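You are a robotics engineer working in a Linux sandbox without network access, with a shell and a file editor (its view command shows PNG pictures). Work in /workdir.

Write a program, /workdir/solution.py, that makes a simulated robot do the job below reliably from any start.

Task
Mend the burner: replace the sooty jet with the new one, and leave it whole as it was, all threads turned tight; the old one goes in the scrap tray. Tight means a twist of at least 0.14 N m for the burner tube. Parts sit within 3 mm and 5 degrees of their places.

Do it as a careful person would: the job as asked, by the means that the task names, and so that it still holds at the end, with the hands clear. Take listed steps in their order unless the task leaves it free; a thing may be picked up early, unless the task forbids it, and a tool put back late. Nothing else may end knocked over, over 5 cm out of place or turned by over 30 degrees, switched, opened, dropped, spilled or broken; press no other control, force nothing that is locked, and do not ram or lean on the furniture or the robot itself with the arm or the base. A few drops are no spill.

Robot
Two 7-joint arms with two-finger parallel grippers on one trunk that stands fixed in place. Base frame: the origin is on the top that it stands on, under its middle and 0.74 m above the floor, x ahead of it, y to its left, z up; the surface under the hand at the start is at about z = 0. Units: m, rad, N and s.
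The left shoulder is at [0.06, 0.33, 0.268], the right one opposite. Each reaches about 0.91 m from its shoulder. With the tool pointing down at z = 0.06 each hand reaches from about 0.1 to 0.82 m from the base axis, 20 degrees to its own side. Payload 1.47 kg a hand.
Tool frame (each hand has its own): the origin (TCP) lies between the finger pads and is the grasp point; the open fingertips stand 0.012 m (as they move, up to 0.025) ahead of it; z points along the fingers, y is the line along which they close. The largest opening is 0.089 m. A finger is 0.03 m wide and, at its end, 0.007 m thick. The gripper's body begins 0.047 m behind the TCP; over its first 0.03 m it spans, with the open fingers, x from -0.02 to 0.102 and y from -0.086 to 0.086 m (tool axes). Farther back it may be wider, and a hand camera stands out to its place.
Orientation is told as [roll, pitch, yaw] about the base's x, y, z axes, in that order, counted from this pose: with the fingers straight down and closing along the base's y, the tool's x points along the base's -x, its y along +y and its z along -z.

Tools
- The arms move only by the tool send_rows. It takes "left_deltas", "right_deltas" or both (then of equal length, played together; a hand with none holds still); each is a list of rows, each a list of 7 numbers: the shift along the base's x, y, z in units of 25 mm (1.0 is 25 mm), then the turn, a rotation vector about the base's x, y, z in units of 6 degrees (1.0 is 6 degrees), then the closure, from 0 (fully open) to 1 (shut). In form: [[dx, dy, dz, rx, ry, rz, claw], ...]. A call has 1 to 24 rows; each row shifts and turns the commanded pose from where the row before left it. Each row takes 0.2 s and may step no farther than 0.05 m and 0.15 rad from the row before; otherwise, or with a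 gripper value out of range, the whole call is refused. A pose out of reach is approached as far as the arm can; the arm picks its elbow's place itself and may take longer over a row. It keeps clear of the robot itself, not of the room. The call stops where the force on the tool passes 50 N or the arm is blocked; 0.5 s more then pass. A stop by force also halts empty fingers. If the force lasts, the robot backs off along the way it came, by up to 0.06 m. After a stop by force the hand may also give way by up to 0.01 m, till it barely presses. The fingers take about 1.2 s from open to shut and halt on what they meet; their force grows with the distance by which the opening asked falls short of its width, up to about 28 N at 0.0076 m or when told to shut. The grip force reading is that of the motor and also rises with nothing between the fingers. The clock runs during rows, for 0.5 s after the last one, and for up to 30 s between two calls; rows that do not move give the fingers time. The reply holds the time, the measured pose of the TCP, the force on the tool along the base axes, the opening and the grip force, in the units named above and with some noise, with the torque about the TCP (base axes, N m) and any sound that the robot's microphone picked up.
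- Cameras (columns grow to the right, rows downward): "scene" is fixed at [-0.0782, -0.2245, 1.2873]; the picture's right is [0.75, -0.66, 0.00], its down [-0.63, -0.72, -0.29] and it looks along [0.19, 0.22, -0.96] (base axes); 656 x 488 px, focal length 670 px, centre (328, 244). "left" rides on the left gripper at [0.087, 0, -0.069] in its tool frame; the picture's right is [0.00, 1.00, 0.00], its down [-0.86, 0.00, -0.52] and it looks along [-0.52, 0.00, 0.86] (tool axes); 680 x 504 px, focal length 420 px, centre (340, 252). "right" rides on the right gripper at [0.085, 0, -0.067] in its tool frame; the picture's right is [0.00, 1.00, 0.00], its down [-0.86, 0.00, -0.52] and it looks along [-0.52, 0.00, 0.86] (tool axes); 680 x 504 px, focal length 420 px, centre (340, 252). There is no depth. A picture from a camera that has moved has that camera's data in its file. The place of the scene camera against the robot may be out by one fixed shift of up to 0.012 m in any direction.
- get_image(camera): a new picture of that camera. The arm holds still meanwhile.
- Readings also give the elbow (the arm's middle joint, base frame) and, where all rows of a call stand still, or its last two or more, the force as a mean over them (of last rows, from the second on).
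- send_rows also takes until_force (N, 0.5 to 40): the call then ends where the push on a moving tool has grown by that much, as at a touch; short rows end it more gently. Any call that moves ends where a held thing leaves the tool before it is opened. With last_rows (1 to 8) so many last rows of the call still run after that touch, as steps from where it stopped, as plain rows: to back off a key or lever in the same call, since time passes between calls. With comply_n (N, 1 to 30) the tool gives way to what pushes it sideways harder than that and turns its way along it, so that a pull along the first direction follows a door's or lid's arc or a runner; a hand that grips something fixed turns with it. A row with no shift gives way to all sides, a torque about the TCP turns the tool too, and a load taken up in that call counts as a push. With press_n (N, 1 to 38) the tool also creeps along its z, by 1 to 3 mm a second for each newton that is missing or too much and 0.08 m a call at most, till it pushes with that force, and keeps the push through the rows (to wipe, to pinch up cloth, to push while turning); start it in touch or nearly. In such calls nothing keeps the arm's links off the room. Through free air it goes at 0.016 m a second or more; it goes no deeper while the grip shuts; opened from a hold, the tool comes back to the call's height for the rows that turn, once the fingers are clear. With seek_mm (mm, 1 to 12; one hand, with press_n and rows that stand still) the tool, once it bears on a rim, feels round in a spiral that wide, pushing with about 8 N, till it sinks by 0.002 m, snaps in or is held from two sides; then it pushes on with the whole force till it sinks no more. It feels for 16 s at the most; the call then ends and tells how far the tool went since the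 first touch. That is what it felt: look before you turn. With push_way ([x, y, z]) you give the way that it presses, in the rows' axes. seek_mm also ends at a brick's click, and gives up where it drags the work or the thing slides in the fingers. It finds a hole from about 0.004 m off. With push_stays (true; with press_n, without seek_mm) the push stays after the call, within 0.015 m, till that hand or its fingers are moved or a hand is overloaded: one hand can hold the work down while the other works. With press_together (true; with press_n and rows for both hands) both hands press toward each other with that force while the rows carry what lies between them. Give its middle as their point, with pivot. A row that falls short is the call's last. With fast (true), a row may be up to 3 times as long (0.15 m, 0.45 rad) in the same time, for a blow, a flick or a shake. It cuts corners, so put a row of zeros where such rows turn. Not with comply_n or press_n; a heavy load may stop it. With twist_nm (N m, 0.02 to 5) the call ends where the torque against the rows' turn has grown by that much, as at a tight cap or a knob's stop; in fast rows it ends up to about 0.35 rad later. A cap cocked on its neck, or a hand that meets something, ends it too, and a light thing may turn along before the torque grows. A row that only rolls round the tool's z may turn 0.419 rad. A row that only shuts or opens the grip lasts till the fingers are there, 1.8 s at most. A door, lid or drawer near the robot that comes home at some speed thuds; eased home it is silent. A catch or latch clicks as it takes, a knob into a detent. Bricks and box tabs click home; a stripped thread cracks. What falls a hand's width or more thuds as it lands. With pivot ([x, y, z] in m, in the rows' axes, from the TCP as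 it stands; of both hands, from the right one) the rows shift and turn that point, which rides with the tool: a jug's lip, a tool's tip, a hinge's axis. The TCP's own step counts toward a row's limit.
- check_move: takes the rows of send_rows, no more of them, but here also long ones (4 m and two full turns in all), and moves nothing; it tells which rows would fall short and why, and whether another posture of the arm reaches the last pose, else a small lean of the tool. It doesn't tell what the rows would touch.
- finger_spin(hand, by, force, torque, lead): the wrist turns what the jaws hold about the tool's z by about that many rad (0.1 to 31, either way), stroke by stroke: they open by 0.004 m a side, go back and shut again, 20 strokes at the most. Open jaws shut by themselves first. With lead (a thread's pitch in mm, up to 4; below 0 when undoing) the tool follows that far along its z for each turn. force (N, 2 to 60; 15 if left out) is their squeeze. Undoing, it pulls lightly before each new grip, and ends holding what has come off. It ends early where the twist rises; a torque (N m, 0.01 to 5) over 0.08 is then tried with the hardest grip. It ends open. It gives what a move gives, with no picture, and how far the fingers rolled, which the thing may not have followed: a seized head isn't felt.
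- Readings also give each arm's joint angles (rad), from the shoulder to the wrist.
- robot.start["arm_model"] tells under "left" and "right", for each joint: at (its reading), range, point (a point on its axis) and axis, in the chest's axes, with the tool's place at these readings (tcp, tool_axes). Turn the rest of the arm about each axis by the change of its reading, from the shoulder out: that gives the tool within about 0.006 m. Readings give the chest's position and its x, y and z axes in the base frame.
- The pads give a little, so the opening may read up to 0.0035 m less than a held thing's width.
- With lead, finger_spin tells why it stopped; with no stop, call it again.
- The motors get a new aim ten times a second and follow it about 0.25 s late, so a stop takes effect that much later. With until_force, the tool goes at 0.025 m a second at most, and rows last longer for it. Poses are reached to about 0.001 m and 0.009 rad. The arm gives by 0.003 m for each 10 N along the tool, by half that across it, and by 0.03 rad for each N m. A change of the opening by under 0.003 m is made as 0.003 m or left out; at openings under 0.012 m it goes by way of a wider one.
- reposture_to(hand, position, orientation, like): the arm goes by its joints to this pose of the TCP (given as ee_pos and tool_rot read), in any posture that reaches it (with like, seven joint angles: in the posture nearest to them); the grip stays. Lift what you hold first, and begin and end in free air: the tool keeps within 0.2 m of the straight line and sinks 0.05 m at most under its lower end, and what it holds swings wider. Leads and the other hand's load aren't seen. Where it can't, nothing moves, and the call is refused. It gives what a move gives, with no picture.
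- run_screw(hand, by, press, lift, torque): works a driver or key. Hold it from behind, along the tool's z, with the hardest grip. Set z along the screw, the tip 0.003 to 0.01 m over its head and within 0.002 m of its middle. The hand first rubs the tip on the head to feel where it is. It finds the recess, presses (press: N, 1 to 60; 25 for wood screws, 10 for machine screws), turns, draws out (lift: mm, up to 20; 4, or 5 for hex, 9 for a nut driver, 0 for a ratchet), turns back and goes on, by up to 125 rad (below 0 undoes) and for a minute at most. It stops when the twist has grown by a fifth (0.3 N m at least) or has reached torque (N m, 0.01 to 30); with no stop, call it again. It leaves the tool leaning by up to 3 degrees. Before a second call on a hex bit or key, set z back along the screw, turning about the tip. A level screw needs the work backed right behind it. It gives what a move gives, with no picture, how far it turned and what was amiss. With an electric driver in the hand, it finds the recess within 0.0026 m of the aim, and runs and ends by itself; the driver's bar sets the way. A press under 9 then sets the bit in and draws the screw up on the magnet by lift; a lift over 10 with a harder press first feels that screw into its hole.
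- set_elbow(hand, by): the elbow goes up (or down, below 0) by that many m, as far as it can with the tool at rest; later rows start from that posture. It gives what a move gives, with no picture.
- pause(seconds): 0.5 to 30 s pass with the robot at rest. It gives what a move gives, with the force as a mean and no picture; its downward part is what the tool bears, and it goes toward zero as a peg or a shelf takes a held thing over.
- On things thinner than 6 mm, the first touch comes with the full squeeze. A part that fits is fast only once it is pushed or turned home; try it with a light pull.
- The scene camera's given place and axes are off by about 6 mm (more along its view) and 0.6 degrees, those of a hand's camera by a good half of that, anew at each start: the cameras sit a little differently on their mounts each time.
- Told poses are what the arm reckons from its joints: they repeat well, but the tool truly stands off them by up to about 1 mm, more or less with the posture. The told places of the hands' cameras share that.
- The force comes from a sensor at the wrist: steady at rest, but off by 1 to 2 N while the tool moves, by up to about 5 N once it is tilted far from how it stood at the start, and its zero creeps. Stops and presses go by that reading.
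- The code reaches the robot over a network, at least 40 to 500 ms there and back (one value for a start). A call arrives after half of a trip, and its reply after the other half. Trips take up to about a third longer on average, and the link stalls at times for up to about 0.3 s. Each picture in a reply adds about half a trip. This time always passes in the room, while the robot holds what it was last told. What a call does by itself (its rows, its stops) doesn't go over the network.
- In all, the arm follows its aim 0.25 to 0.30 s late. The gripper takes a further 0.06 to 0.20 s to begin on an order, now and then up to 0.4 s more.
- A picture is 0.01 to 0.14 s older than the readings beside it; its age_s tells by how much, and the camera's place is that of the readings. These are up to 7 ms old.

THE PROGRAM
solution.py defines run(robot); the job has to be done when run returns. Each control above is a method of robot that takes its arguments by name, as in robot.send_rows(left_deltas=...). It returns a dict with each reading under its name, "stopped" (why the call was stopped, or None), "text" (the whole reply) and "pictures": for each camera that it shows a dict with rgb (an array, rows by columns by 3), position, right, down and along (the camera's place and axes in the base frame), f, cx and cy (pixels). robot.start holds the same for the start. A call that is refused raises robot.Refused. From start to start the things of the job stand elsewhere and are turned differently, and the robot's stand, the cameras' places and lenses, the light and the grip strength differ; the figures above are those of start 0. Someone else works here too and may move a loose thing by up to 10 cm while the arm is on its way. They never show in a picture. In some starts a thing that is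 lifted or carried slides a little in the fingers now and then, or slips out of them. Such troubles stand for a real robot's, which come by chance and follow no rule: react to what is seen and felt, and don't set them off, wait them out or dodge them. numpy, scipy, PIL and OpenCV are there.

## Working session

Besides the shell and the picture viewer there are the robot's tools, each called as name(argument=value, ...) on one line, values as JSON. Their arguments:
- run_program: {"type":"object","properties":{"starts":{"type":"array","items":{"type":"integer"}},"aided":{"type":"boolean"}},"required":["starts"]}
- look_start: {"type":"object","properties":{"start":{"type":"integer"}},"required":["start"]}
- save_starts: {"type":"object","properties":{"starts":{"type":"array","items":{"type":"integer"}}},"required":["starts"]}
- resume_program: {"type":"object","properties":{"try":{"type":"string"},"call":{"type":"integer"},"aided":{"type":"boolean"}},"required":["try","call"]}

Start 0 reads:
time_s: 0.0
left_ee_pos: [0.3676, 0.2813, 0.3156]
left_tool_rot: [0.0, 0.0, 0.002]
left_wrist_force: [0.0, 0.0, 0.0]
left_ft_torque: [0.0, 0.0, 0.0]
left_opening: 0.0888
left_grip_force: 0.1
left_joint angles: [0.658, -0.625, -0.368, 2.304, -0.215, 1.435, -2.756]
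left_elbow: [-0.0331, 0.4251, 0.534]
right_ee_pos: [0.3879, -0.0528, 0.2788]
right_tool_rot: [0.001, 0.0, 0.0]
right_wrist_force: [0.0, 0.0, 0.0]
right_ft_torque: [0.0, 0.0, 0.0]
right_opening: 0.0888
right_grip_force: 0.2
right_joint angles: [0.621, -0.164, 0.073, 2.072, 0.014, 1.232, -2.452]
right_elbow: [0.0611, -0.3249, 0.5659]
chest position: [-0.0001, -0.0001, 0.268]
chest axes: [[1.0, 0.0004, 0.0], [-0.0004, 1.0, 0.0], [0.0, 0.0, 1.0]]
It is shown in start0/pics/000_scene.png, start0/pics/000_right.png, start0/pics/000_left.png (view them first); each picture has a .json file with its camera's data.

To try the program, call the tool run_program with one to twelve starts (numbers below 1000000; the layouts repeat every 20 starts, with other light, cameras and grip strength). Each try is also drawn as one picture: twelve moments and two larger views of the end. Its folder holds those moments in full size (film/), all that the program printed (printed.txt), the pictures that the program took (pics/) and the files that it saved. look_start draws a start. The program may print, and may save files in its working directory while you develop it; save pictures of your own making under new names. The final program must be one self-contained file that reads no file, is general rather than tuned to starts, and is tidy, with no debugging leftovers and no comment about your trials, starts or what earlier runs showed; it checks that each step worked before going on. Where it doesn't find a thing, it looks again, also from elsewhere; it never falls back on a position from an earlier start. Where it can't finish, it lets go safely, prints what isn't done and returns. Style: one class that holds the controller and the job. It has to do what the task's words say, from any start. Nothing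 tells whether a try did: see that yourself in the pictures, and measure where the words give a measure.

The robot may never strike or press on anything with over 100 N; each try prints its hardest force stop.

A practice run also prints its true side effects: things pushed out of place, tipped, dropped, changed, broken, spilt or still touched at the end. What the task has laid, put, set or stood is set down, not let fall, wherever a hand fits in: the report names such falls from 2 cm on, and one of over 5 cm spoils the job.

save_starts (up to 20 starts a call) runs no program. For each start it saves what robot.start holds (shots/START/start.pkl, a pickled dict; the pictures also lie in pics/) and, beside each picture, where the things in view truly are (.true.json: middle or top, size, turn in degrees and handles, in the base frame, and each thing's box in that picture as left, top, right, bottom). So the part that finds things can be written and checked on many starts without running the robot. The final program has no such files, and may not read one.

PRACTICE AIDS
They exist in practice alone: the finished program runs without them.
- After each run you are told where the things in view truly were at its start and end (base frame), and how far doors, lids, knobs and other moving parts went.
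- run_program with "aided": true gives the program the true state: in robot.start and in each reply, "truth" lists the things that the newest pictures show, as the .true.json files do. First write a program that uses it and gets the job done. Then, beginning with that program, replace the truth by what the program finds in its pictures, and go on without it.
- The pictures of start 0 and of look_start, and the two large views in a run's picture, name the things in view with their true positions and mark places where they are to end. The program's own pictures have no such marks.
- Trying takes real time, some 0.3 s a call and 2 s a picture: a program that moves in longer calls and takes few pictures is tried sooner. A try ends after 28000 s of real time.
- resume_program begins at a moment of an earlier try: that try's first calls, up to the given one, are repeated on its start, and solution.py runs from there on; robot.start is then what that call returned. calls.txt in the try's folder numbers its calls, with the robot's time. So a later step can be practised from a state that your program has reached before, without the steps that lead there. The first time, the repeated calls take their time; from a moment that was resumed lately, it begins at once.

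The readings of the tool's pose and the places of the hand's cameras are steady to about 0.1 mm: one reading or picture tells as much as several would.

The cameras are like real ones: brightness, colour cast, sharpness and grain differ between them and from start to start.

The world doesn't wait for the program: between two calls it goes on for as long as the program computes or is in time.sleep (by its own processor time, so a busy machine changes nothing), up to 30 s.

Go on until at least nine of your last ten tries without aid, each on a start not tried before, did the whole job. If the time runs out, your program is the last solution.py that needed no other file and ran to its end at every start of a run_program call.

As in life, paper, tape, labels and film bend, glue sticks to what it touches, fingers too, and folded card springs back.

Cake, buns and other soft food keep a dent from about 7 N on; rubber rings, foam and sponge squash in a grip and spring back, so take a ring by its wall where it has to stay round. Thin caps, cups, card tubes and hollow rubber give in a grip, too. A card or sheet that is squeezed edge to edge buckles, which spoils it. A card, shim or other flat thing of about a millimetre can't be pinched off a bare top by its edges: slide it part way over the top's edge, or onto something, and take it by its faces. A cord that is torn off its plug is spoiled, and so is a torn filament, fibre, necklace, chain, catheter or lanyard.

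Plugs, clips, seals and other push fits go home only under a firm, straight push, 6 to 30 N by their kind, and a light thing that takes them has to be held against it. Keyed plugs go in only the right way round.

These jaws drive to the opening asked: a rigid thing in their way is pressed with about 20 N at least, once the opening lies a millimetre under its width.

```bash
cd /workdir; ls -laR . | head -50; cat start0/pics/*.json
```

```text
.:
total 16
drwxr-xr-x  4 agent agent 4096 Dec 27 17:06 .
drwxr-xr-x 22 root  root  4096 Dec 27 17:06 ..
drwxr-xr-x  2 agent agent 4096 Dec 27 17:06 pics
drwxr-xr-x  3 agent agent 4096 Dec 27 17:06 start0

./pics:
total 8
drwxr-xr-x 2 agent agent 4096 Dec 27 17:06 .
drwxr-xr-x 4 agent agent 4096 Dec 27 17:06 ..

./start0:
total 12
drwxr-xr-x 3 agent agent 4096 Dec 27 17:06 .
drwxr-xr-x 4 agent agent 4096 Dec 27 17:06 ..
drwxr-xr-x 2 agent agent 4096 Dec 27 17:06 pics

./start0/pics:
total 1324
drwxr-xr-x 2 agent agent   4096 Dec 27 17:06 .
drwxr-xr-x 3 agent agent   4096 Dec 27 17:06 ..
-rw-r--r-- 1 agent agent    194 Jan  1  1970 000_left.json
-rw-r--r-- 1 agent agent 390359 Jan  1  1970 000_left.png
-rw-r--r-- 1 agent agent    196 Jan  1  1970 000_right.json
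-rw-r--r-- 1 agent agent 520501 Jan  1  1970 000_right.png
-rw-r--r-- 1 agent agent    200 Jan  1  1970 000_scene.json
-rw-r--r-- 1 agent agent 417324 Jan  1  1970 000_scene.png
{"position": [0.2819, 0.2808, 0.3847], "right": [-0.0016, 1.0, -0.0009], "down": [0.8559, 0.0018, 0.5172], "along": [0.5172, -0.0, -0.8559], "f": 420.0, "cx": 340.0, "cy": 252.0, "age_s": 0.098}{"position": [0.3025, -0.0523, 0.3465], "right": [-0.0009, 1.0, 0.0011], "down": [0.8557, 0.0003, 0.5174], "along": [0.5174, 0.0014, -0.8557], "f": 420.0, "cx": 340.0, "cy": 252.0, "age_s": 0.075}{"position": [-0.0782, -0.2245, 1.2873], "right": [0.7546, -0.6562, 0.0], "down": [-0.6283, -0.7226, -0.2881], "along": [0.1891, 0.2174, -0.9576], "f": 670.4, "cx": 328.0, "cy": 244.0, "age_s": 0.089}
```

View /workdir/start0/pics/000_scene.png

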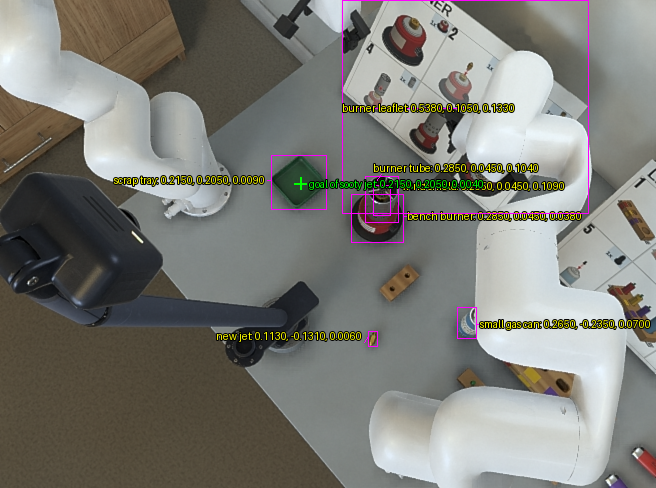

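View /workdir/start0/pics/000_right.png

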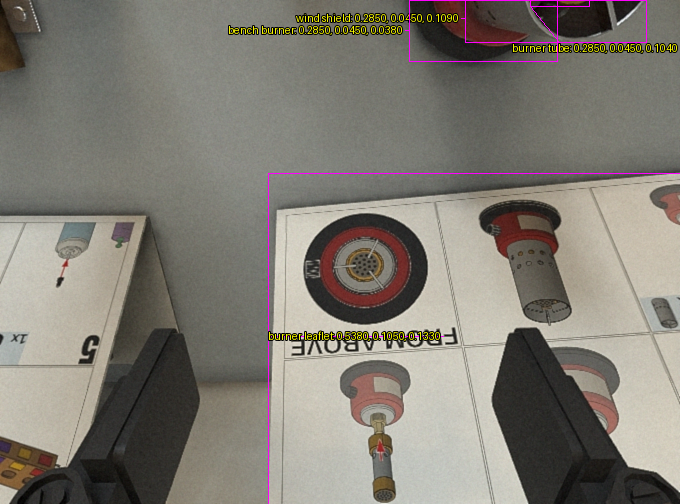

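View /workdir/start0/pics/000_left.png

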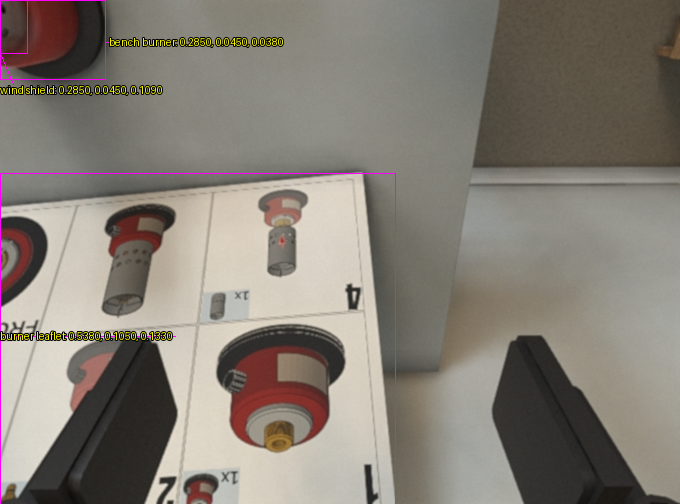

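save_starts(starts=[0,1,2,3,4,5,6,7,8,9,10,11,12,13,14,15,16,17,18,19])

```text
shots/0: start.pkl, pics/000_scene.true.json, pics/000_right.true.json, pics/000_left.true.json
shots/1: start.pkl, pics/000_scene.true.json, pics/000_right.true.json, pics/000_left.true.json
shots/2: start.pkl, pics/000_scene.true.json, pics/000_right.true.json, pics/000_left.true.json
shots/3: start.pkl, pics/000_scene.true.json, pics/000_right.true.json, pics/000_left.true.json
shots/4: start.pkl, pics/000_scene.true.json, pics/000_right.true.json, pics/000_left.true.json
shots/5: start.pkl, pics/000_scene.true.json, pics/000_right.true.json, pics/000_left.true.json
shots/6: start.pkl, pics/000_scene.true.json, pics/000_right.true.json, pics/000_left.true.json
shots/7: start.pkl, pics/000_scene.true.json, pics/000_right.true.json, pics/000_left.true.json
shots/8: start.pkl, pics/000_scene.true.json, pics/000_right.true.json, pics/000_left.true.json
shots/9: start.pkl, pics/000_scene.true.json, pics/000_right.true.json, pics/000_left.true.json
shots/10: start.pkl, pics/000_scene.true.json, pics/000_right.true.json, pics/000_left.true.json
shots/11: start.pkl, pics/000_scene.true.json, pics/000_right.true.json, pics/000_left.true.json
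shots/12: start.pkl, pics/000_scene.true.json, pics/000_right.true.json, pics/000_left.true.json
shots/13: start.pkl, pics/000_scene.true.json, pics/000_right.true.json, pics/000_left.true.json
shots/14: start.pkl, pics/000_scene.true.json, pics/000_right.true.json, pics/000_left.true.json
shots/15: start.pkl, pics/000_scene.true.json, pics/000_right.true.json, pics/000_left.true.json
shots/16: start.pkl, pics/000_scene.true.json, pics/000_right.true.json, pics/000_left.true.json
shots/17: start.pkl, pics/000_scene.true.json, pics/000_right.true.json, pics/000_left.true.json
shots/18: start.pkl, pics/000_scene.true.json, pics/000_right.true.json, pics/000_left.true.json
shots/19: start.pkl, pics/000_scene.true.json, pics/000_right.true.json, pics/000_left.true.json
```

look_start(start=1)

```text
time_s: 0.0
left_ee_pos: [0.317, 0.2304, 0.3674]
left_tool_rot: [0.0, 0.0, 0.002]
left_wrist_force: [0.0, 0.0, 0.0]
left_ft_torque: [0.0, 0.0, 0.0]
left_opening: 0.0888
left_grip_force: 0.0
left_joint angles: [0.935, -0.737, -0.347, 2.215, -0.23, 1.63, -2.482]
left_elbow: [-0.021, 0.469, 0.518]
right_ee_pos: [0.4408, -0.1418, 0.2767]
right_tool_rot: [-0.001, 0.0, 0.0]
right_wrist_force: [0.0, 0.0, 0.0]
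right_ft_torque: [0.0, 0.0, 0.0]
right_opening: 0.0888
right_grip_force: 0.1
right_joint angles: [1.456, -0.297, -0.89, 2.084, -0.243, 1.257, -2.478]
right_elbow: [0.0939, -0.389, 0.558]
chest position: [-0.0001, 0.0002, 0.2679]
chest axes: [[1.0, 0.0004, 0.0], [-0.0004, 1.0, 0.0], [0.0, 0.0, 1.0]]
pictures: runs/002_start1/pics/000_scene.png, runs/002_start1/pics/000_right.png, runs/002_start1/pics/000_left.png
```

```bash
cd /workdir; ls -R shots/0 runs; for f in shots/0/pics/*.true.json; do echo $f; cat $f; echo; done; python3 -c "
import pickle
d=pickle.load(open('shots/0/start.pkl','rb'))
for k,v in d.items():
    if k!='pictures': print(k, v)
    else:
        for c in v: print(c, {kk:(vv if kk!='rgb' else vv.shape) for kk,vv in v[c].items()})
"; nproc; free -g; python3 -V; pip list 2>/dev/null
```

```text
runs:
002_start1

runs/002_start1:
pics

runs/002_start1/pics:
000_left.json
000_left.png
000_right.json
000_right.png
000_scene.json
000_scene.png

shots/0:
pics
start.pkl

shots/0/pics:
000_left.json
000_left.png
000_left.true.json
000_right.json
000_right.png
000_right.true.json
000_scene.json
000_scene.png
000_scene.true.json
shots/0/pics/000_left.true.json
{"time_s": 0.0, "things": [{"name": "wind shield", "centre": [0.285, 0.045, 0.109], "size": [0.055, 0.055, 0.102], "yaw": -90.0, "tilt": 0, "foot_top_z": [0.058, 0.16], "box": [0, 0, 27, 53]}, {"name": "new jet", "centre": [0.113, -0.131, 0.006], "size": [0.012, 0.014, 0.03], "yaw": -45.0, "tilt": 90, "foot_top_z": [0.0, 0.012]}, {"name": "burner tube", "centre": [0.285, 0.045, 0.104], "size": [0.032, 0.032, 0.08], "yaw": -90.0, "tilt": 0, "foot_top_z": [0.064, 0.144]}, {"name": "scrap tray", "top": [0.215, 0.205, 0.004], "size": [0.078, 0.078], "yaw": -90.0}, {"name": "bench burner", "centre": [0.285, 0.045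, 0.038], "size": [0.104, 0.104, 0.076], "yaw": -90.0, "tilt": 0, "foot_top_z": [0.0, 0.076], "box": [0, 0, 105, 79]}, {"name": "burner leaflet", "centre": [0.538, 0.105, 0.133], "size": [0.42, 0.193, 0.265], "yaw": -84.0, "tilt": 0, "foot_top_z": [0.0, 0.265], "box": [0, 173, 395, 504]}, {"name": "small gas can", "centre": [0.265, -0.235, 0.07], "size": [0.039, 0.039, 0.14], "yaw": -90.0, "tilt": 0, "foot_top_z": [0.0, 0.14]}, {"name": "scrap tray", "centre": [0.215, 0.205, 0.009], "size": [0.085, 0.085, 0.018], "yaw": -90.0, "tilt": 0, "foot_top_z": [0.0, 0.018]}]}
shots/0/pics/000_right.true.json
{"time_s": 0.0, "things": [{"name": "wind shield", "centre": [0.285, 0.045, 0.109], "size": [0.055, 0.055, 0.102], "yaw": -90.0, "tilt": 0, "foot_top_z": [0.058, 0.16], "box": [465, 0, 646, 42]}, {"name": "new jet", "centre": [0.113, -0.131, 0.006], "size": [0.012, 0.014, 0.03], "yaw": -45.0, "tilt": 90, "foot_top_z": [0.0, 0.012]}, {"name": "burner tube", "centre": [0.285, 0.045, 0.104], "size": [0.032, 0.032, 0.08], "yaw": -90.0, "tilt": 0, "foot_top_z": [0.064, 0.144], "box": [530, 0, 589, 6]}, {"name": "scrap tray", "top": [0.215, 0.205, 0.004], "size": [0.078, 0.078], "yaw": -90.0}, {"name": "bench burner", "centre": [0.285, 0.045, 0.038], "size": [0.104, 0.104, 0.076], "yaw": -90.0, "tilt": 0, "foot_top_z": [0.0, 0.076], "box": [409, 0, 557, 61]}, {"name": "burner leaflet", "centre": [0.538, 0.105, 0.133], "size": [0.42, 0.193, 0.265], "yaw": -84.0, "tilt": 0, "foot_top_z": [0.0, 0.265], "box": [268, 173, 680, 504]}, {"name": "small gas can", "centre": [0.265, -0.235, 0.07], "size": [0.039, 0.039, 0.14], "yaw": -90.0, "tilt": 0, "foot_top_z": [0.0, 0.14]}, {"name": "scrap tray", "centre": [0.215, 0.205, 0.009], "size": [0.085, 0.085, 0.018], "yaw": -90.0, "tilt": 0, "foot_top_z":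 [0.0, 0.018]}]}
shots/0/pics/000_scene.true.json
{"time_s": 0.0, "things": [{"name": "wind shield", "centre": [0.285, 0.045, 0.109], "size": [0.055, 0.055, 0.102], "yaw": -90.0, "tilt": 0, "foot_top_z": [0.058, 0.16], "box": [365, 176, 398, 222]}, {"name": "new jet", "centre": [0.113, -0.131, 0.006], "size": [0.012, 0.014, 0.03], "yaw": -45.0, "tilt": 90, "foot_top_z": [0.0, 0.012], "box": [368, 331, 377, 346]}, {"name": "burner tube", "centre": [0.285, 0.045, 0.104], "size": [0.032, 0.032, 0.08], "yaw": -90.0, "tilt": 0, "foot_top_z": [0.064, 0.144], "box": [373, 185, 390, 215]}, {"name": "scrap tray", "top": [0.215, 0.205, 0.004], "size": [0.078, 0.078], "yaw": -90.0}, {"name": "bench burner", "centre": [0.285, 0.045, 0.038], "size": [0.104, 0.104, 0.076], "yaw": -90.0, "tilt": 0, "foot_top_z": [0.0, 0.076], "box": [351, 194, 403, 242]}, {"name": "burner leaflet", "centre": [0.538, 0.105, 0.133], "size": [0.42, 0.193, 0.265], "yaw": -84.0, "tilt": 0, "foot_top_z": [0.0, 0.265], "box": [342, 0, 588, 213]}, {"name": "small gas can", "centre": [0.265, -0.235, 0.07], "size": [0.039, 0.039, 0.14], "yaw": -90.0, "tilt": 0, "foot_top_z": [0.0, 0.14], "box": [457, 307, 476, 338]}, {"name": "scrap tray", "centre": [0.215, 0.205, 0.009], "size": [0.085, 0.085, 0.018], "yaw": -90.0, "tilt": 0, "foot_top_z": [0.0, 0.018], "box": [271, 155, 326, 209]}]}
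stopped None
text time_s: 0.0
left_ee_pos: [0.3676, 0.2813, 0.3156]
left_tool_rot: [0.0, 0.0, 0.002]
left_wrist_force: [0.0, 0.0, 0.0]
left_ft_torque: [0.0, 0.0, 0.0]
left_opening: 0.0888
left_grip_force: 0.1
left_joint angles: [0.658, -0.625, -0.368, 2.304, -0.215, 1.435, -2.756]
left_elbow: [-0.0331, 0.4251, 0.534]
right_ee_pos: [0.3879, -0.0528, 0.2788]
right_tool_rot: [0.001, 0.0, 0.0]
right_wrist_force: [0.0, 0.0, 0.0]
right_ft_torque: [0.0, 0.0, 0.0]
right_opening: 0.0888
right_grip_force: 0.2
right_joint angles: [0.621, -0.164, 0.073, 2.072, 0.014, 1.232, -2.452]
right_elbow: [0.0611, -0.3249, 0.5659]
chest position: [-0.0001, -0.0001, 0.268]
chest axes: [[1.0, 0.0004, 0.0], [-0.0004, 1.0, 0.0], [0.0, 0.0, 1.0]]
time_s 0.0
left_ee_pos [0.3676, 0.2813, 0.3156]
left_tool_rot [0.0, 0.0, 0.002]
left_wrist_force [0.0, 0.0, 0.0]
left_ft_torque [0.0, 0.0, 0.0]
left_opening 0.0888
left_grip_force 0.1
left_joint angles [0.658, -0.625, -0.368, 2.304, -0.215, 1.435, -2.756]
left_elbow [-0.0331, 0.4251, 0.534]
right_ee_pos [0.3879, -0.0528, 0.2788]
right_tool_rot [0.001, 0.0, 0.0]
right_wrist_force [0.0, 0.0, 0.0]
right_ft_torque [0.0, 0.0, 0.0]
right_opening 0.0888
right_grip_force 0.2
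right_joint angles [0.621, -0.164, 0.073, 2.072, 0.014, 1.232, -2.452]
right_elbow [0.0611, -0.3249, 0.5659]
chest position [-0.0001, -0.0001, 0.268]
chest axes [[1.0, 0.0004, 0.0], [-0.0004, 1.0, 0.0], [0.0, 0.0, 1.0]]
scene {'position': array([-0.0782, -0.2245,  1.2873]), 'right': array([ 0.7546, -0.6562,  0.    ]), 'down': array([-0.6283, -0.7226, -0.2881]), 'along': array([ 0.1891,  0.2174, -0.9576]), 'f': 670.4, 'cx': 328.0, 'cy': 244.0, 'age_s': 0.089, 'rgb': (488, 656, 3)}
right {'position': array([ 0.3025, -0.0523,  0.3465]), 'right': array([-9.0e-04,  1.0e+00,  1.1e-03]), 'down': array([8.557e-01, 3.000e-04, 5.174e-01]), 'along': array([ 0.5174,  0.0014, -0.8557]), 'f': 420.0, 'cx': 340.0, 'cy': 252.0, 'age_s': 0.075, 'rgb': (504, 680, 3)}
left {'position': array([0.2819, 0.2808, 0.3847]), 'right': array([-1.6e-03,  1.0e+00, -9.0e-04]), 'down': array([0.8559, 0.0018, 0.5172]), 'along': array([ 0.5172, -0.    , -0.8559]), 'f': 420.0, 'cx': 340.0, 'cy': 252.0, 'age_s': 0.098, 'rgb': (504, 680, 3)}
arm_model {'left': {'at': [0.65747, -0.62553, -0.36757, 2.30418, -0.21415, 1.43396, -2.75622], 'range': [[-3.05433, 3.05433], [-2.02458, 2.05949], [-3.05433, 3.05433], [-0.05236, 3.15905], [-3.05433, 3.05433], [-1.65806, 3.10669], [-3.05433, 3.05433]], 'point': [[0.06, 0.33, 0.0], [0.06, 0.33, 0.0], [-0.0758, 0.4348, 0.2375], [-0.0328, 0.4255, 0.2662], [0.2974, 0.3096, 0.2944], [0.2974, 0.3096, 0.2944], [0.3679, 0.2811, 0.1974]], 'axis': [[0.0, 0.0, -1.0], [0.6111, 0.7916, 0.0], [0.4635, -0.3578, -0.8106], [0.3396, 0.9167, -0.2105], [-0.9183, 0.3716, 0.1367], [0.3751, 0.927, 0.0001], [0.0003, -0.0002, 1.0]], 'slides': [False, False, False, False, False, False, False], 'tcp': [0.3678, 0.2812, 0.0476], 'tool_axes': [[-1.0, -0.0009, 0.0003], [-0.0009, 1.0, 0.0002], [-0.0003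, 0.0002, -1.0]]}, 'right': {'at': [0.62169, -0.16371, 0.07348, 2.07153, 0.01449, 1.23203, -2.45219], 'range': [[-3.05433, 3.05433], [-2.02458, 2.05949], [-3.05433, 3.05433], [-0.05236, 3.15905], [-3.05433, 3.05433], [-1.65806, 3.10669], [-3.05433, 3.05433]], 'point': [[0.06, -0.33, 0.0], [0.06, -0.33, 0.0], [0.0212, -0.3578, 0.2891], [0.0609, -0.3246, 0.2977], [0.3293, -0.1018, 0.2574], [0.3293, -0.1018, 0.2574], [0.388, -0.0532, 0.1605]], 'axis': [[0.0, 0.0, 1.0], [-0.5825, 0.8129, 0.0], [-0.1325, -0.0949, 0.9866], [-0.6398, 0.7685, -0.012], [0.7277, 0.6007, -0.331], [-0.6362, 0.7716, 0.0016], [0.0, 0.0021, -1.0]], 'slides': [False, False, False, False, False, False, False], 'tcp': [0.388, -0.0529, 0.0107], 'tool_axes': [[-1.0, 0.0, 0.0], [0.0, 1.0, 0.0021], [0.0, 0.0021, -1.0]]}}
2
               total        used        free      shared  buff/cache   available
Mem:               3           0           3           0           0           3
Swap:              0           0           0
Python 3.13.15
```

View /workdir/runs/002_start1/pics/000_scene.png

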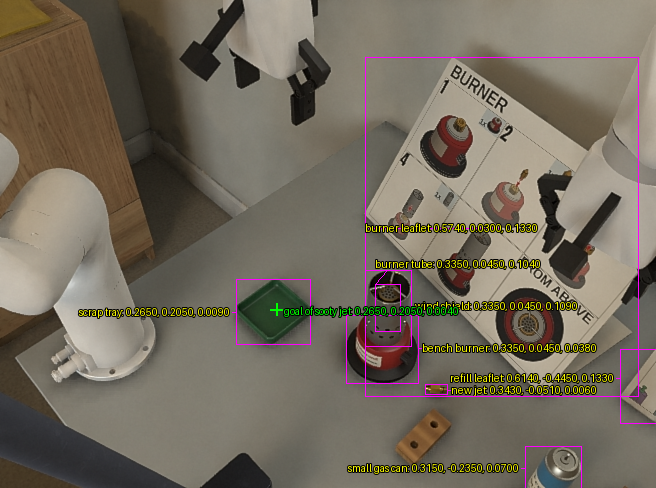

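```bash
cd /workdir; mkdir -p dev; cat > dev/summ.py <<'E'
import json,pickle,numpy as np,cv2
ims=[]
for s in range(20):
    t=json.load(open(f'shots/{s}/pics/000_scene.true.json'))
    d=pickle.load(open(f'shots/{s}/start.pkl','rb'))
    sc=d['pictures']['scene']
    print('==',s,'cam',sc['position'],sc['f'],sc['rgb'].shape,'L',d['left_ee_pos'],'R',d['right_ee_pos'], 'sh',d['arm_model']['left']['point'][0],d['chest position'], d['pictures']['left']['f'],d['pictures']['right']['f'])
    for x in t['things']:
        if 'centre' in x: print('   ',x['name'],x['centre'],x['size'],x['yaw'],x['tilt'],x.get('box'))
    ims.append(sc['rgb'][...,::-1])
for k in range(0,20,4):
    a=[cv2.resize(i,(656,488)) for i in ims[k:k+4]]
    cv2.imwrite(f'dev/sheet{k//4}.png',np.vstack([np.hstack(a[:2]),np.hstack(a[2:])]))
E
python3 dev/summ.py; python3 -c "import cv2,scipy,numpy;print(cv2.__version__,scipy.__version__,numpy.__version__)"
```

```text
== 0 cam [-0.0782 -0.2245  1.2873] 670.4 (488, 656, 3) L [0.3676, 0.2813, 0.3156] R [0.3879, -0.0528, 0.2788] sh [0.06, 0.33, 0.0] [-0.0001, -0.0001, 0.268] 420.0 420.0
    wind shield [0.285, 0.045, 0.109] [0.055, 0.055, 0.102] -90.0 0 [365, 176, 398, 222]
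    new jet [0.113, -0.131, 0.006] [0.012, 0.014, 0.03] -45.0 90 [368, 331, 377, 346]
    burner tube [0.285, 0.045, 0.104] [0.032, 0.032, 0.08] -90.0 0 [373, 185, 390, 215]
    bench burner [0.285, 0.045, 0.038] [0.104, 0.104, 0.076] -90.0 0 [351, 194, 403, 242]
    burner leaflet [0.538, 0.105, 0.133] [0.42, 0.193, 0.265] -84.0 0 [342, 0, 588, 213]
    small gas can [0.265, -0.235, 0.07] [0.039, 0.039, 0.14] -90.0 0 [457, 307, 476, 338]
    scrap tray [0.215, 0.205, 0.009] [0.085, 0.085, 0.018] -90.0 0 [271, 155, 326, 209]
== 1 cam [-0.069  -0.2514  0.7989] 635.9 (488, 656, 3) L [0.317, 0.2304, 0.3674] R [0.4408, -0.1418, 0.2767] sh [0.06, 0.33, 0.0] [-0.0001, 0.0002, 0.2679] 420.0 420.0
    wind shield [0.335, 0.045, 0.109] [0.055, 0.055, 0.102] -90.0 0 [365, 270, 411, 346]
    new jet [0.343, -0.051, 0.006] [0.012, 0.014, 0.03] -127.0 90 [425, 384, 447, 394]
    burner tube [0.335, 0.045, 0.104] [0.032, 0.032, 0.08] -90.0 0 [375, 284, 400, 331]
    small gas can [0.315, -0.235, 0.07] [0.039, 0.039, 0.14] -90.0 0 [525, 446, 581, 488]
    burner leaflet [0.574, 0.03, 0.133] [0.42, 0.193, 0.265] -101.0 0 [365, 57, 638, 396]
    bench burner [0.335, 0.045, 0.038] [0.104, 0.104, 0.076] -90.0 0 [346, 315, 418, 383]
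    scrap tray [0.265, 0.205, 0.009] [0.085, 0.085, 0.018] -90.0 0 [236, 279, 310, 344]
    refill leaflet [0.614, -0.445, 0.133] [0.42, 0.193, 0.265] -90.0 0 [620, 349, 656, 423]
== 2 cam [-0.1973 -0.1398  0.7896] 670.4 (488, 656, 3) L [0.4295, 0.5065, 0.351] R [0.4625, 0.0084, 0.2801] sh [0.06, 0.33, 0.0] [0.0001, -0.0001, 0.2681] 420.0 420.0
    wind shield [0.235, 0.095, 0.109] [0.055, 0.055, 0.102] -90.0 0 [385, 351, 437, 436]
    new jet [0.245, 0.173, 0.006] [0.012, 0.014, 0.03] 110.0 90 [354, 395, 369, 412]
    burner tube [0.235, 0.095, 0.104] [0.032, 0.032, 0.08] -90.0 0 [399, 367, 424, 425]
    burner leaflet [0.487, 0.201, 0.133] [0.42, 0.193, 0.265] -95.0 0 [309, 99, 626, 413]
    bench burner [0.235, 0.095, 0.038] [0.104, 0.104, 0.076] -90.0 0 [364, 400, 443, 478]
== 3 cam [ 0.0181 -0.0288  0.9114] 585.8 (488, 656, 3) L [0.3945, 0.2422, 0.3116] R [0.3795, -0.0958, 0.2934] sh [0.06, 0.33, 0.0] [-0.0001, 0.0, 0.268] 420.0 420.0
    wind shield [0.285, 0.045, 0.109] [0.055, 0.055, 0.102] -90.0 0 [371, 222, 416, 280]
    new jet [0.33, -0.106, 0.006] [0.012, 0.014, 0.03] 105.0 90 [475, 293, 488, 310]
    burner tube [0.285, 0.045, 0.104] [0.032, 0.032, 0.08] -90.0 0 [381, 234, 405, 259]
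    burner leaflet [0.495, 0.092, 0.133] [0.42, 0.193, 0.265] -86.0 0 [295, 0, 599, 266]
    small gas can [0.265, -0.235, 0.07] [0.039, 0.039, 0.14] -90.0 0 [521, 360, 578, 397]
    bench burner [0.285, 0.045, 0.038] [0.104, 0.104, 0.076] -90.0 0 [353, 242, 418, 304]
    scrap tray [0.215, 0.205, 0.009] [0.085, 0.085, 0.018] -90.0 0 [244, 219, 313, 286]
    thumbtack [0.195, -0.315, 0.016] [0.009, 0.009, 0.022] -90.0 0 [560, 453, 569, 459]
    thumbtack [0.195, -0.355, 0.016] [0.009, 0.009, 0.022] -90.0 0 [585, 469, 595, 476]
    refill leaflet [0.564, -0.445, 0.133] [0.42, 0.193, 0.265] -90.0 0 [593, 208, 656, 314]
== 4 cam [ 0.0275 -0.1686  0.9862] 584.4 (488, 656, 3) L [0.388, 0.2524, 0.3113] R [0.3835, -0.0774, 0.3453] sh [0.06, 0.33, 0.0] [-0.0002, -0.0001, 0.268] 420.0 420.0
    wind shield [0.285, 0.045, 0.109] [0.055, 0.055, 0.102] -90.0 0 [338, 156, 376, 210]
    new jet [0.079, -0.051, 0.006] [0.012, 0.014, 0.03] -153.0 90 [290, 314, 305, 327]
    burner tube [0.285, 0.045, 0.104] [0.032, 0.032, 0.08] -90.0 0 [347, 167, 367, 202]
    burner leaflet [0.53, 0.017, 0.133] [0.42, 0.193, 0.265] -85.0 0 [345, 0, 623, 245]
    small gas can [0.265, -0.235, 0.07] [0.039, 0.039, 0.14] -90.0 0 [441, 311, 482, 345]
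    scrap tray [0.215, 0.205, 0.009] [0.085, 0.085, 0.018] -90.0 0 [234, 133, 296, 193]
    bench burner [0.285, 0.045, 0.038] [0.104, 0.104, 0.076] -90.0 0 [323, 179, 382, 233]
    thumbtack [0.195, -0.315, 0.016] [0.009, 0.009, 0.022] -90.0 0 [454, 395, 460, 401]
== 5 cam [ 0.0836 -0.191   0.9386] 670.4 (488, 656, 3) L [0.3546, 0.1665, 0.3229] R [0.4156, -0.2045, 0.3224] sh [0.06, 0.33, 0.0] [0.0002, 0.0, 0.268] 420.0 420.0
    wind shield [0.335, 0.045, 0.109] [0.055, 0.055, 0.102] -90.0 0 [338, 145, 383, 212]
    new jet [0.366, -0.157, 0.006] [0.012, 0.014, 0.03] 160.0 90 [461, 286, 472, 307]
    burner tube [0.335, 0.045, 0.104] [0.032, 0.032, 0.08] -90.0 0 [349, 158, 372, 184]
    small gas can [0.315, -0.235, 0.07] [0.039, 0.039, 0.14] -90.0 0 [463, 335, 514, 377]
    bench burner [0.335, 0.045, 0.038] [0.104, 0.104, 0.076] -90.0 0 [320, 173, 391, 241]
    burner leaflet [0.583, 0.115, 0.133] [0.42, 0.193, 0.265] -81.0 0 [305, 0, 656, 204]
    thumbtack [0.245, -0.315, 0.016] [0.009, 0.009, 0.022] -90.0 0 [480, 439, 488, 447]
    thumbtack [0.245, -0.355, 0.016] [0.009, 0.009, 0.022] -90.0 0 [501, 464, 510, 471]
    scrap tray [0.21, -0.001, 0.009] [0.085, 0.085, 0.018] 19.0 0 [271, 244, 349, 321]
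    refill leaflet [0.614, -0.445, 0.133] [0.42, 0.193, 0.265] -90.0 0 [582, 240, 656, 347]
== 6 cam [-0.1032 -0.0123  1.0007] 670.4 (488, 656, 3) L [0.3831, 0.5399, 0.3609] R [0.3904, 0.0304, 0.3659] sh [0.06, 0.33, 0.0] [-0.0001, -0.0001, 0.268] 420.0 420.0
    wind shield [0.335, 0.145, 0.109] [0.055, 0.055, 0.102] -90.0 0 [313, 185, 352, 248]
    new jet [0.066, 0.158, 0.006] [0.012, 0.014, 0.03] 38.0 90 [251, 394, 271, 404]
    burner tube [0.335, 0.145, 0.104] [0.032, 0.032, 0.08] -90.0 0 [323, 197, 342, 237]
    burner leaflet [0.509, 0.117, 0.133] [0.42, 0.193, 0.265] -89.0 0 [248, 0, 554, 250]
    small gas can [0.315, -0.135, 0.07] [0.039, 0.039, 0.14] -90.0 0 [483, 275, 529, 327]
    bench burner [0.335, 0.145, 0.038] [0.104, 0.104, 0.076] -90.0 0 [300, 220, 364, 277]
    scrap tray [0.265, 0.305, 0.009] [0.085, 0.085, 0.018] -90.0 0 [198, 221, 257, 282]
    thumbtack [0.245, -0.215, 0.016] [0.009, 0.009, 0.022] -90.0 0 [536, 368, 544, 375]
== 7 cam [0.0079 0.082  1.0499] 506.0 (488, 656, 3) L [0.3779, 0.5172, 0.3229] R [0.3854, 0.0694, 0.3648] sh [0.06, 0.33, 0.0] [-0.0001, 0.0, 0.2679] 420.0 420.0
    wind shield [0.335, 0.145, 0.109] [0.055, 0.055, 0.102] -90.0 0 [342, 125, 373, 169]
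    new jet [0.082, 0.141, 0.006] [0.012, 0.014, 0.03] 170.0 90 [310, 268, 321, 280]
    burner tube [0.335, 0.145, 0.104] [0.032, 0.032, 0.08] -90.0 0 [349, 134, 365, 152]
    burner leaflet [0.561, 0.114, 0.133] [0.42, 0.193, 0.265] -90.0 0 [298, 0, 531, 145]
    bench burner [0.335, 0.145, 0.038] [0.104, 0.104, 0.076] -90.0 0 [330, 143, 379, 188]
    small gas can [0.315, -0.135, 0.07] [0.039, 0.039, 0.14] -90.0 0 [466, 193, 503, 225]
    scrap tray [0.265, 0.305, 0.009] [0.085, 0.085, 0.018] -90.0 0 [248, 144, 297, 192]
== 8 cam [-0.025   0.1311  0.9409] 526.5 (488, 656, 3) L [0.3882, 0.2513, 0.2811] R [0.3827, -0.0827, 0.375] sh [0.06, 0.33, 0.0] [-0.0001, 0.0001, 0.2681] 420.0 420.0
    wind shield [0.285, 0.045, 0.109] [0.055, 0.055, 0.102] -90.0 0 [286, 193, 322, 244]
    new jet [0.239, -0.144, 0.006] [0.012, 0.014, 0.03] -164.0 90 [402, 217, 417, 227]
    burner tube [0.285, 0.045, 0.104] [0.032, 0.032, 0.08] -90.0 0 [295, 203, 313, 224]
    burner leaflet [0.567, 0.129, 0.133] [0.42, 0.193, 0.265] -86.0 0 [89, 0, 330, 218]
    scrap tray [0.215, 0.205, 0.009] [0.085, 0.085, 0.018] -90.0 0 [211, 276, 270, 335]
    bench burner [0.285, 0.045, 0.038] [0.104, 0.104, 0.076] -90.0 0 [280, 216, 335, 266]
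    small gas can [0.265, -0.235, 0.07] [0.039, 0.039, 0.14] -90.0 0 [435, 156, 470, 203]
== 9 cam [-0.112  -0.3853  0.6806] 670.4 (488, 656, 3) L [0.4139, 0.4379, 0.2961] R [0.4626, 0.0148, 0.3319] sh [0.06, 0.33, 0.0] [0.0, 0.0, 0.2679] 420.0 420.0
    wind shield [0.235, 0.145, 0.109] [0.055, 0.055, 0.102] -90.0 0 [396, 261, 447, 349]
    new jet [0.208, 0.053, 0.006] [0.012, 0.014, 0.03] -87.0 90 [419, 413, 444, 426]
    burner tube [0.235, 0.145, 0.104] [0.032, 0.032, 0.08] -90.0 0 [406, 275, 435, 337]
    burner leaflet [0.477, 0.26, 0.133] [0.42, 0.193, 0.265] -84.0 0 [392, 55, 655, 381]
    bench burner [0.235, 0.145, 0.038] [0.104, 0.104, 0.076] -90.0 0 [375, 320, 454, 394]
    refill leaflet [0.514, -0.345, 0.133] [0.42, 0.193, 0.265] -90.0 0 None
== 10 cam [-0.0418  0.3996  0.7963] 670.4 (488, 656, 3) L [0.3423, 0.1922, 0.3746] R [0.378, -0.1015, 0.3137] sh [0.06, 0.33, 0.0] [-0.0001, -0.0, 0.2678] 420.0 420.0
    wind shield [0.335, 0.095, 0.109] [0.055, 0.055, 0.102] -90.0 0 [234, 244, 284, 325]
    new jet [0.387, -0.097, 0.006] [0.012, 0.014, 0.03] -118.0 90 [325, 219, 335, 236]
    burner tube [0.335, 0.095, 0.104] [0.032, 0.032, 0.08] -90.0 0 [246, 259, 274, 309]
    small gas can [0.315, -0.185, 0.07] [0.039, 0.039, 0.14] -90.0 0 [389, 155, 423, 230]
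    burner leaflet [0.567, 0.07, 0.133] [0.42, 0.193, 0.265] -75.0 0 [68, 0, 289, 368]
    bench burner [0.335, 0.095, 0.038] [0.104, 0.104, 0.076] -90.0 0 [227, 289, 304, 364]
    thumbtack [0.245, -0.265, 0.016] [0.009, 0.009, 0.022] -90.0 0 [466, 201, 473, 210]
    thumbtack [0.245, -0.305, 0.016] [0.009, 0.009, 0.022] -90.0 0 [481, 187, 487, 196]
    scrap tray [0.208, 0.05, 0.009] [0.085, 0.085, 0.018] -112.0 0 [318, 321, 401, 399]
    thumbtack [0.245, -0.345, 0.016] [0.009, 0.009, 0.022] -90.0 0 [494, 173, 501, 182]
    refill leaflet [0.614, -0.395, 0.133] [0.42, 0.193, 0.265] -90.0 0 [232, 0, 449, 159]
== 11 cam [ 0.0372 -0.1152  0.9136] 670.4 (488, 656, 3) L [0.3595, 0.2916, 0.3497] R [0.4624, -0.018, 0.3661] sh [0.06, 0.33, 0.0] [-0.0, 0.0, 0.268] 420.0 420.0
    wind shield [0.285, 0.045, 0.109] [0.055, 0.055, 0.102] -90.0 0 [367, 239, 416, 306]
    new jet [0.19, 0.121, 0.006] [0.012, 0.014, 0.03] -23.0 90 [293, 293, 304, 315]
    burner tube [0.285, 0.045, 0.104] [0.032, 0.032, 0.08] -90.0 0 [378, 252, 404, 296]
    burner leaflet [0.531, 0.094, 0.133] [0.42, 0.193, 0.265] -86.0 0 [334, 0, 656, 306]
    scrap tray [0.215, 0.205, 0.009] [0.085, 0.085, 0.018] -90.0 0 [234, 214, 312, 288]
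    bench burner [0.285, 0.045, 0.038] [0.104, 0.104, 0.076] -90.0 0 [347, 266, 421, 335]
    small gas can [0.265, -0.235, 0.07] [0.039, 0.039, 0.14] -90.0 0 [509, 435, 569, 477]
== 12 cam [-0.0401  0.0302  0.9019] 539.8 (488, 656, 3) L [0.4061, 0.3886, 0.319] R [0.4627, 0.0079, 0.3475] sh [0.06, 0.33, 0.0] [-0.0001, -0.0, 0.2679] 420.0 420.0
    wind shield [0.335, 0.095, 0.109] [0.055, 0.055, 0.102] -90.0 0 [361, 198, 401, 255]
    new jet [0.237, 0.054, 0.006] [0.012, 0.014, 0.03] 161.0 90 [372, 301, 384, 317]
    burner tube [0.335, 0.095, 0.104] [0.032, 0.032, 0.08] -90.0 0 [370, 209, 392, 245]
    burner leaflet [0.523, 0.201, 0.133] [0.42, 0.193, 0.265] -94.0 0 [239, 0, 511, 234]
    bench burner [0.335, 0.095, 0.038] [0.104, 0.104, 0.076] -90.0 0 [346, 226, 405, 280]
    scrap tray [0.265, 0.255, 0.009] [0.085, 0.085, 0.018] -90.0 0 [246, 225, 307, 282]
    small gas can [0.315, -0.185, 0.07] [0.039, 0.039, 0.14] -90.0 0 [513, 287, 564, 332]
== 13 cam [-0.4314 -0.3575  1.045 ] 670.4 (488, 656, 3) L [0.4111, 0.4409, 0.3135] R [0.3894, 0.0439, 0.3186] sh [0.06, 0.33, 0.0] [-0.0, -0.0001, 0.2678] 420.0 420.0
    wind shield [0.235, 0.145, 0.109] [0.055, 0.055, 0.102] -90.0 0 [340, 254, 372, 312]
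    new jet [0.274, -0.005, 0.006] [0.012, 0.014, 0.03] 81.0 90 [421, 342, 436, 351]
    burner tube [0.235, 0.145, 0.104] [0.032, 0.032, 0.08] -90.0 0 [348, 264, 364, 305]
    burner leaflet [0.433, 0.249, 0.133] [0.42, 0.193, 0.265] -100.0 0 [283, 88, 484, 322]
    bench burner [0.235, 0.145, 0.038] [0.104, 0.104, 0.076] -90.0 0 [327, 292, 381, 341]
    small gas can [0.215, -0.135, 0.07] [0.039, 0.039, 0.14] -90.0 0 [458, 361, 493, 419]
    scrap tray [0.091, 0.091, 0.009] [0.085, 0.085, 0.018] 80.0 0 [295, 352, 357, 393]
== 14 cam [0.0507 0.0114 0.9708] 452.9 (488, 656, 3) L [0.3976, 0.4527, 0.3065] R [0.4619, -0.0312, 0.3284] sh [0.06, 0.33, 0.0] [-0.0001, 0.0, 0.268] 420.0 420.0
    wind shield [0.335, 0.095, 0.109] [0.055, 0.055, 0.102] -90.0 0 [343, 168, 373, 211]
    new jet [0.119, -0.002, 0.006] [0.012, 0.014, 0.03] 72.0 90 [345, 309, 358, 319]
    burner tube [0.335, 0.095, 0.104] [0.032, 0.032, 0.08] -90.0 0 [349, 177, 366, 196]
    burner leaflet [0.572, 0.075, 0.133] [0.42, 0.193, 0.265] -106.0 0 [312, 0, 535, 209]
    small gas can [0.315, -0.185, 0.07] [0.039, 0.039, 0.14] -90.0 0 [459, 250, 497, 279]
    bench burner [0.335, 0.095, 0.038] [0.104, 0.104, 0.076] -90.0 0 [331, 185, 378, 229]
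    scrap tray [0.265, 0.255, 0.009] [0.085, 0.085, 0.018] -90.0 0 [250, 177, 300, 226]
== 15 cam [-0.1296  0.6987  0.6769] 670.4 (488, 656, 3) L [0.3261, 0.4302, 0.3587] R [0.4624, 0.0097, 0.292] sh [0.06, 0.33, 0.0] [-0.0, 0.0, 0.2682] 420.0 420.0
    wind shield [0.335, 0.145, 0.109] [0.055, 0.055, 0.102] -90.0 0 [392, 213, 437, 294]
    new jet [0.299, 0.23, 0.006] [0.012, 0.014, 0.03] -76.0 90 [375, 343, 393, 358]
    burner tube [0.335, 0.145, 0.104] [0.032, 0.032, 0.08] -90.0 0 [402, 226, 427, 283]
    burner leaflet [0.579, 0.108, 0.133] [0.42, 0.193, 0.265] -92.0 0 [183, 39, 447, 310]
    bench burner [0.335, 0.145, 0.038] [0.104, 0.104, 0.076] -90.0 0 [373, 271, 445, 337]
    scrap tray [0.265, 0.305, 0.009] [0.085, 0.085, 0.018] -90.0 0 [317, 355, 406, 431]
    refill leaflet [0.614, -0.345, 0.133] [0.42, 0.193, 0.265] -90.0 0 [400, 0, 573, 190]
== 16 cam [ 0.0855 -0.0883  0.9518] 502.4 (488, 656, 3) L [0.4647, 0.4348, 0.3175] R [0.4629, -0.0105, 0.3781] sh [0.06, 0.33, 0.0] [0.0, -0.0001, 0.2682] 420.0 420.0
    wind shield [0.335, 0.145, 0.109] [0.055, 0.055, 0.102] -90.0 0 [293, 170, 325, 218]
    new jet [0.221, -0.048, 0.006] [0.012, 0.014, 0.03] -104.0 90 [345, 313, 361, 323]
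    burner tube [0.335, 0.145, 0.104] [0.032, 0.032, 0.08] -90.0 0 [301, 180, 317, 211]
    burner leaflet [0.616, 0.111, 0.133] [0.42, 0.193, 0.265] -90.0 0 [301, 0, 559, 216]
    small gas can [0.315, -0.135, 0.07] [0.039, 0.039, 0.14] -90.0 0 [409, 285, 442, 318]
    scrap tray [0.265, 0.305, 0.009] [0.085, 0.085, 0.018] -90.0 0 [200, 167, 256, 220]
    bench burner [0.335, 0.145, 0.038] [0.104, 0.104, 0.076] -90.0 0 [285, 194, 337, 240]
== 17 cam [0.0179 0.0355 0.9556] 541.7 (488, 656, 3) L [0.3521, 0.1721, 0.3451] R [0.456, -0.0782, 0.3682] sh [0.06, 0.33, 0.0] [-0.0001, -0.0, 0.268] 420.0 420.0
    wind shield [0.285, 0.045, 0.109] [0.055, 0.055, 0.102] -90.0 0 [316, 206, 351, 256]
    new jet [0.229, -0.159, 0.006] [0.012, 0.014, 0.03] -23.0 90 [437, 281, 452, 294]
    burner tube [0.285, 0.045, 0.104] [0.032, 0.032, 0.08] -90.0 0 [324, 216, 342, 238]
    burner leaflet [0.497, 0.166, 0.133] [0.42, 0.193, 0.265] -93.0 0 [147, 22, 406, 199]
    bench burner [0.285, 0.045, 0.038] [0.104, 0.104, 0.076] -90.0 0 [304, 226, 361, 277]
    scrap tray [0.215, 0.205, 0.009] [0.085, 0.085, 0.018] -90.0 0 [213, 253, 266, 304]
    small gas can [0.265, -0.235, 0.07] [0.039, 0.039, 0.14] -90.0 0 [476, 244, 519, 283]
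== 18 cam [-0.0778 -0.0967  0.9041] 670.4 (488, 656, 3) L [0.3712, 0.2764, 0.3078] R [0.3906, -0.0295, 0.2883] sh [0.06, 0.33, 0.0] [0.0, 0.0001, 0.268] 420.0 420.0
    wind shield [0.285, 0.045, 0.109] [0.055, 0.055, 0.102] -90.0 0 [356, 269, 402, 339]
    new jet [0.369, 0.012, 0.006] [0.012, 0.014, 0.03] -11.0 90 [412, 292, 427, 310]
    burner tube [0.285, 0.045, 0.104] [0.032, 0.032, 0.08] -90.0 0 [367, 283, 390, 327]
    burner leaflet [0.504, 0.003, 0.133] [0.42, 0.193, 0.265] -91.0 0 [319, 41, 656, 352]
    bench burner [0.285, 0.045, 0.038] [0.104, 0.104, 0.076] -90.0 0 [337, 299, 409, 371]
    small gas can [0.265, -0.235, 0.07] [0.039, 0.039, 0.14] -90.0 0 [535, 409, 595, 464]
    scrap tray [0.215, 0.205, 0.009] [0.085, 0.085, 0.018] -90.0 0 [216, 285, 292, 357]
== 19 cam [ 0.0418 -0.0631  0.9522] 670.4 (488, 656, 3) L [0.3788, 0.2657, 0.2919] R [0.4447, -0.1294, 0.2778] sh [0.06, 0.33, 0.0] [-0.0001, 0.0001, 0.2679] 420.0 420.0
    wind shield [0.285, 0.045, 0.109] [0.055, 0.055, 0.102] -90.0 0 [370, 194, 420, 256]
    new jet [0.331, -0.112, 0.006] [0.012, 0.014, 0.03] -135.0 90 [480, 292, 502, 303]
    burner tube [0.285, 0.045, 0.104] [0.032, 0.032, 0.08] -90.0 0 [381, 207, 408, 236]
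    small gas can [0.265, -0.235, 0.07] [0.039, 0.039, 0.14] -90.0 0 [514, 373, 572, 408]
    burner leaflet [0.566, 0.137, 0.133] [0.42, 0.193, 0.265] -89.0 0 [324, 0, 656, 211]
    scrap tray [0.215, 0.205, 0.009] [0.085, 0.085, 0.018] -90.0 0 [236, 169, 313, 244]
    bench burner [0.285, 0.045, 0.038] [0.104, 0.104, 0.076] -90.0 0 [351, 214, 424, 283]
    refill leaflet [0.564, -0.445, 0.133] [0.42, 0.193, 0.265] -90.0 0 [619, 245, 656, 319]
    thumbtack [0.195, -0.315, 0.016] [0.009, 0.009, 0.022] -90.0 0 [541, 472, 550, 480]
4.12.0 1.16.1 2.3.5
```

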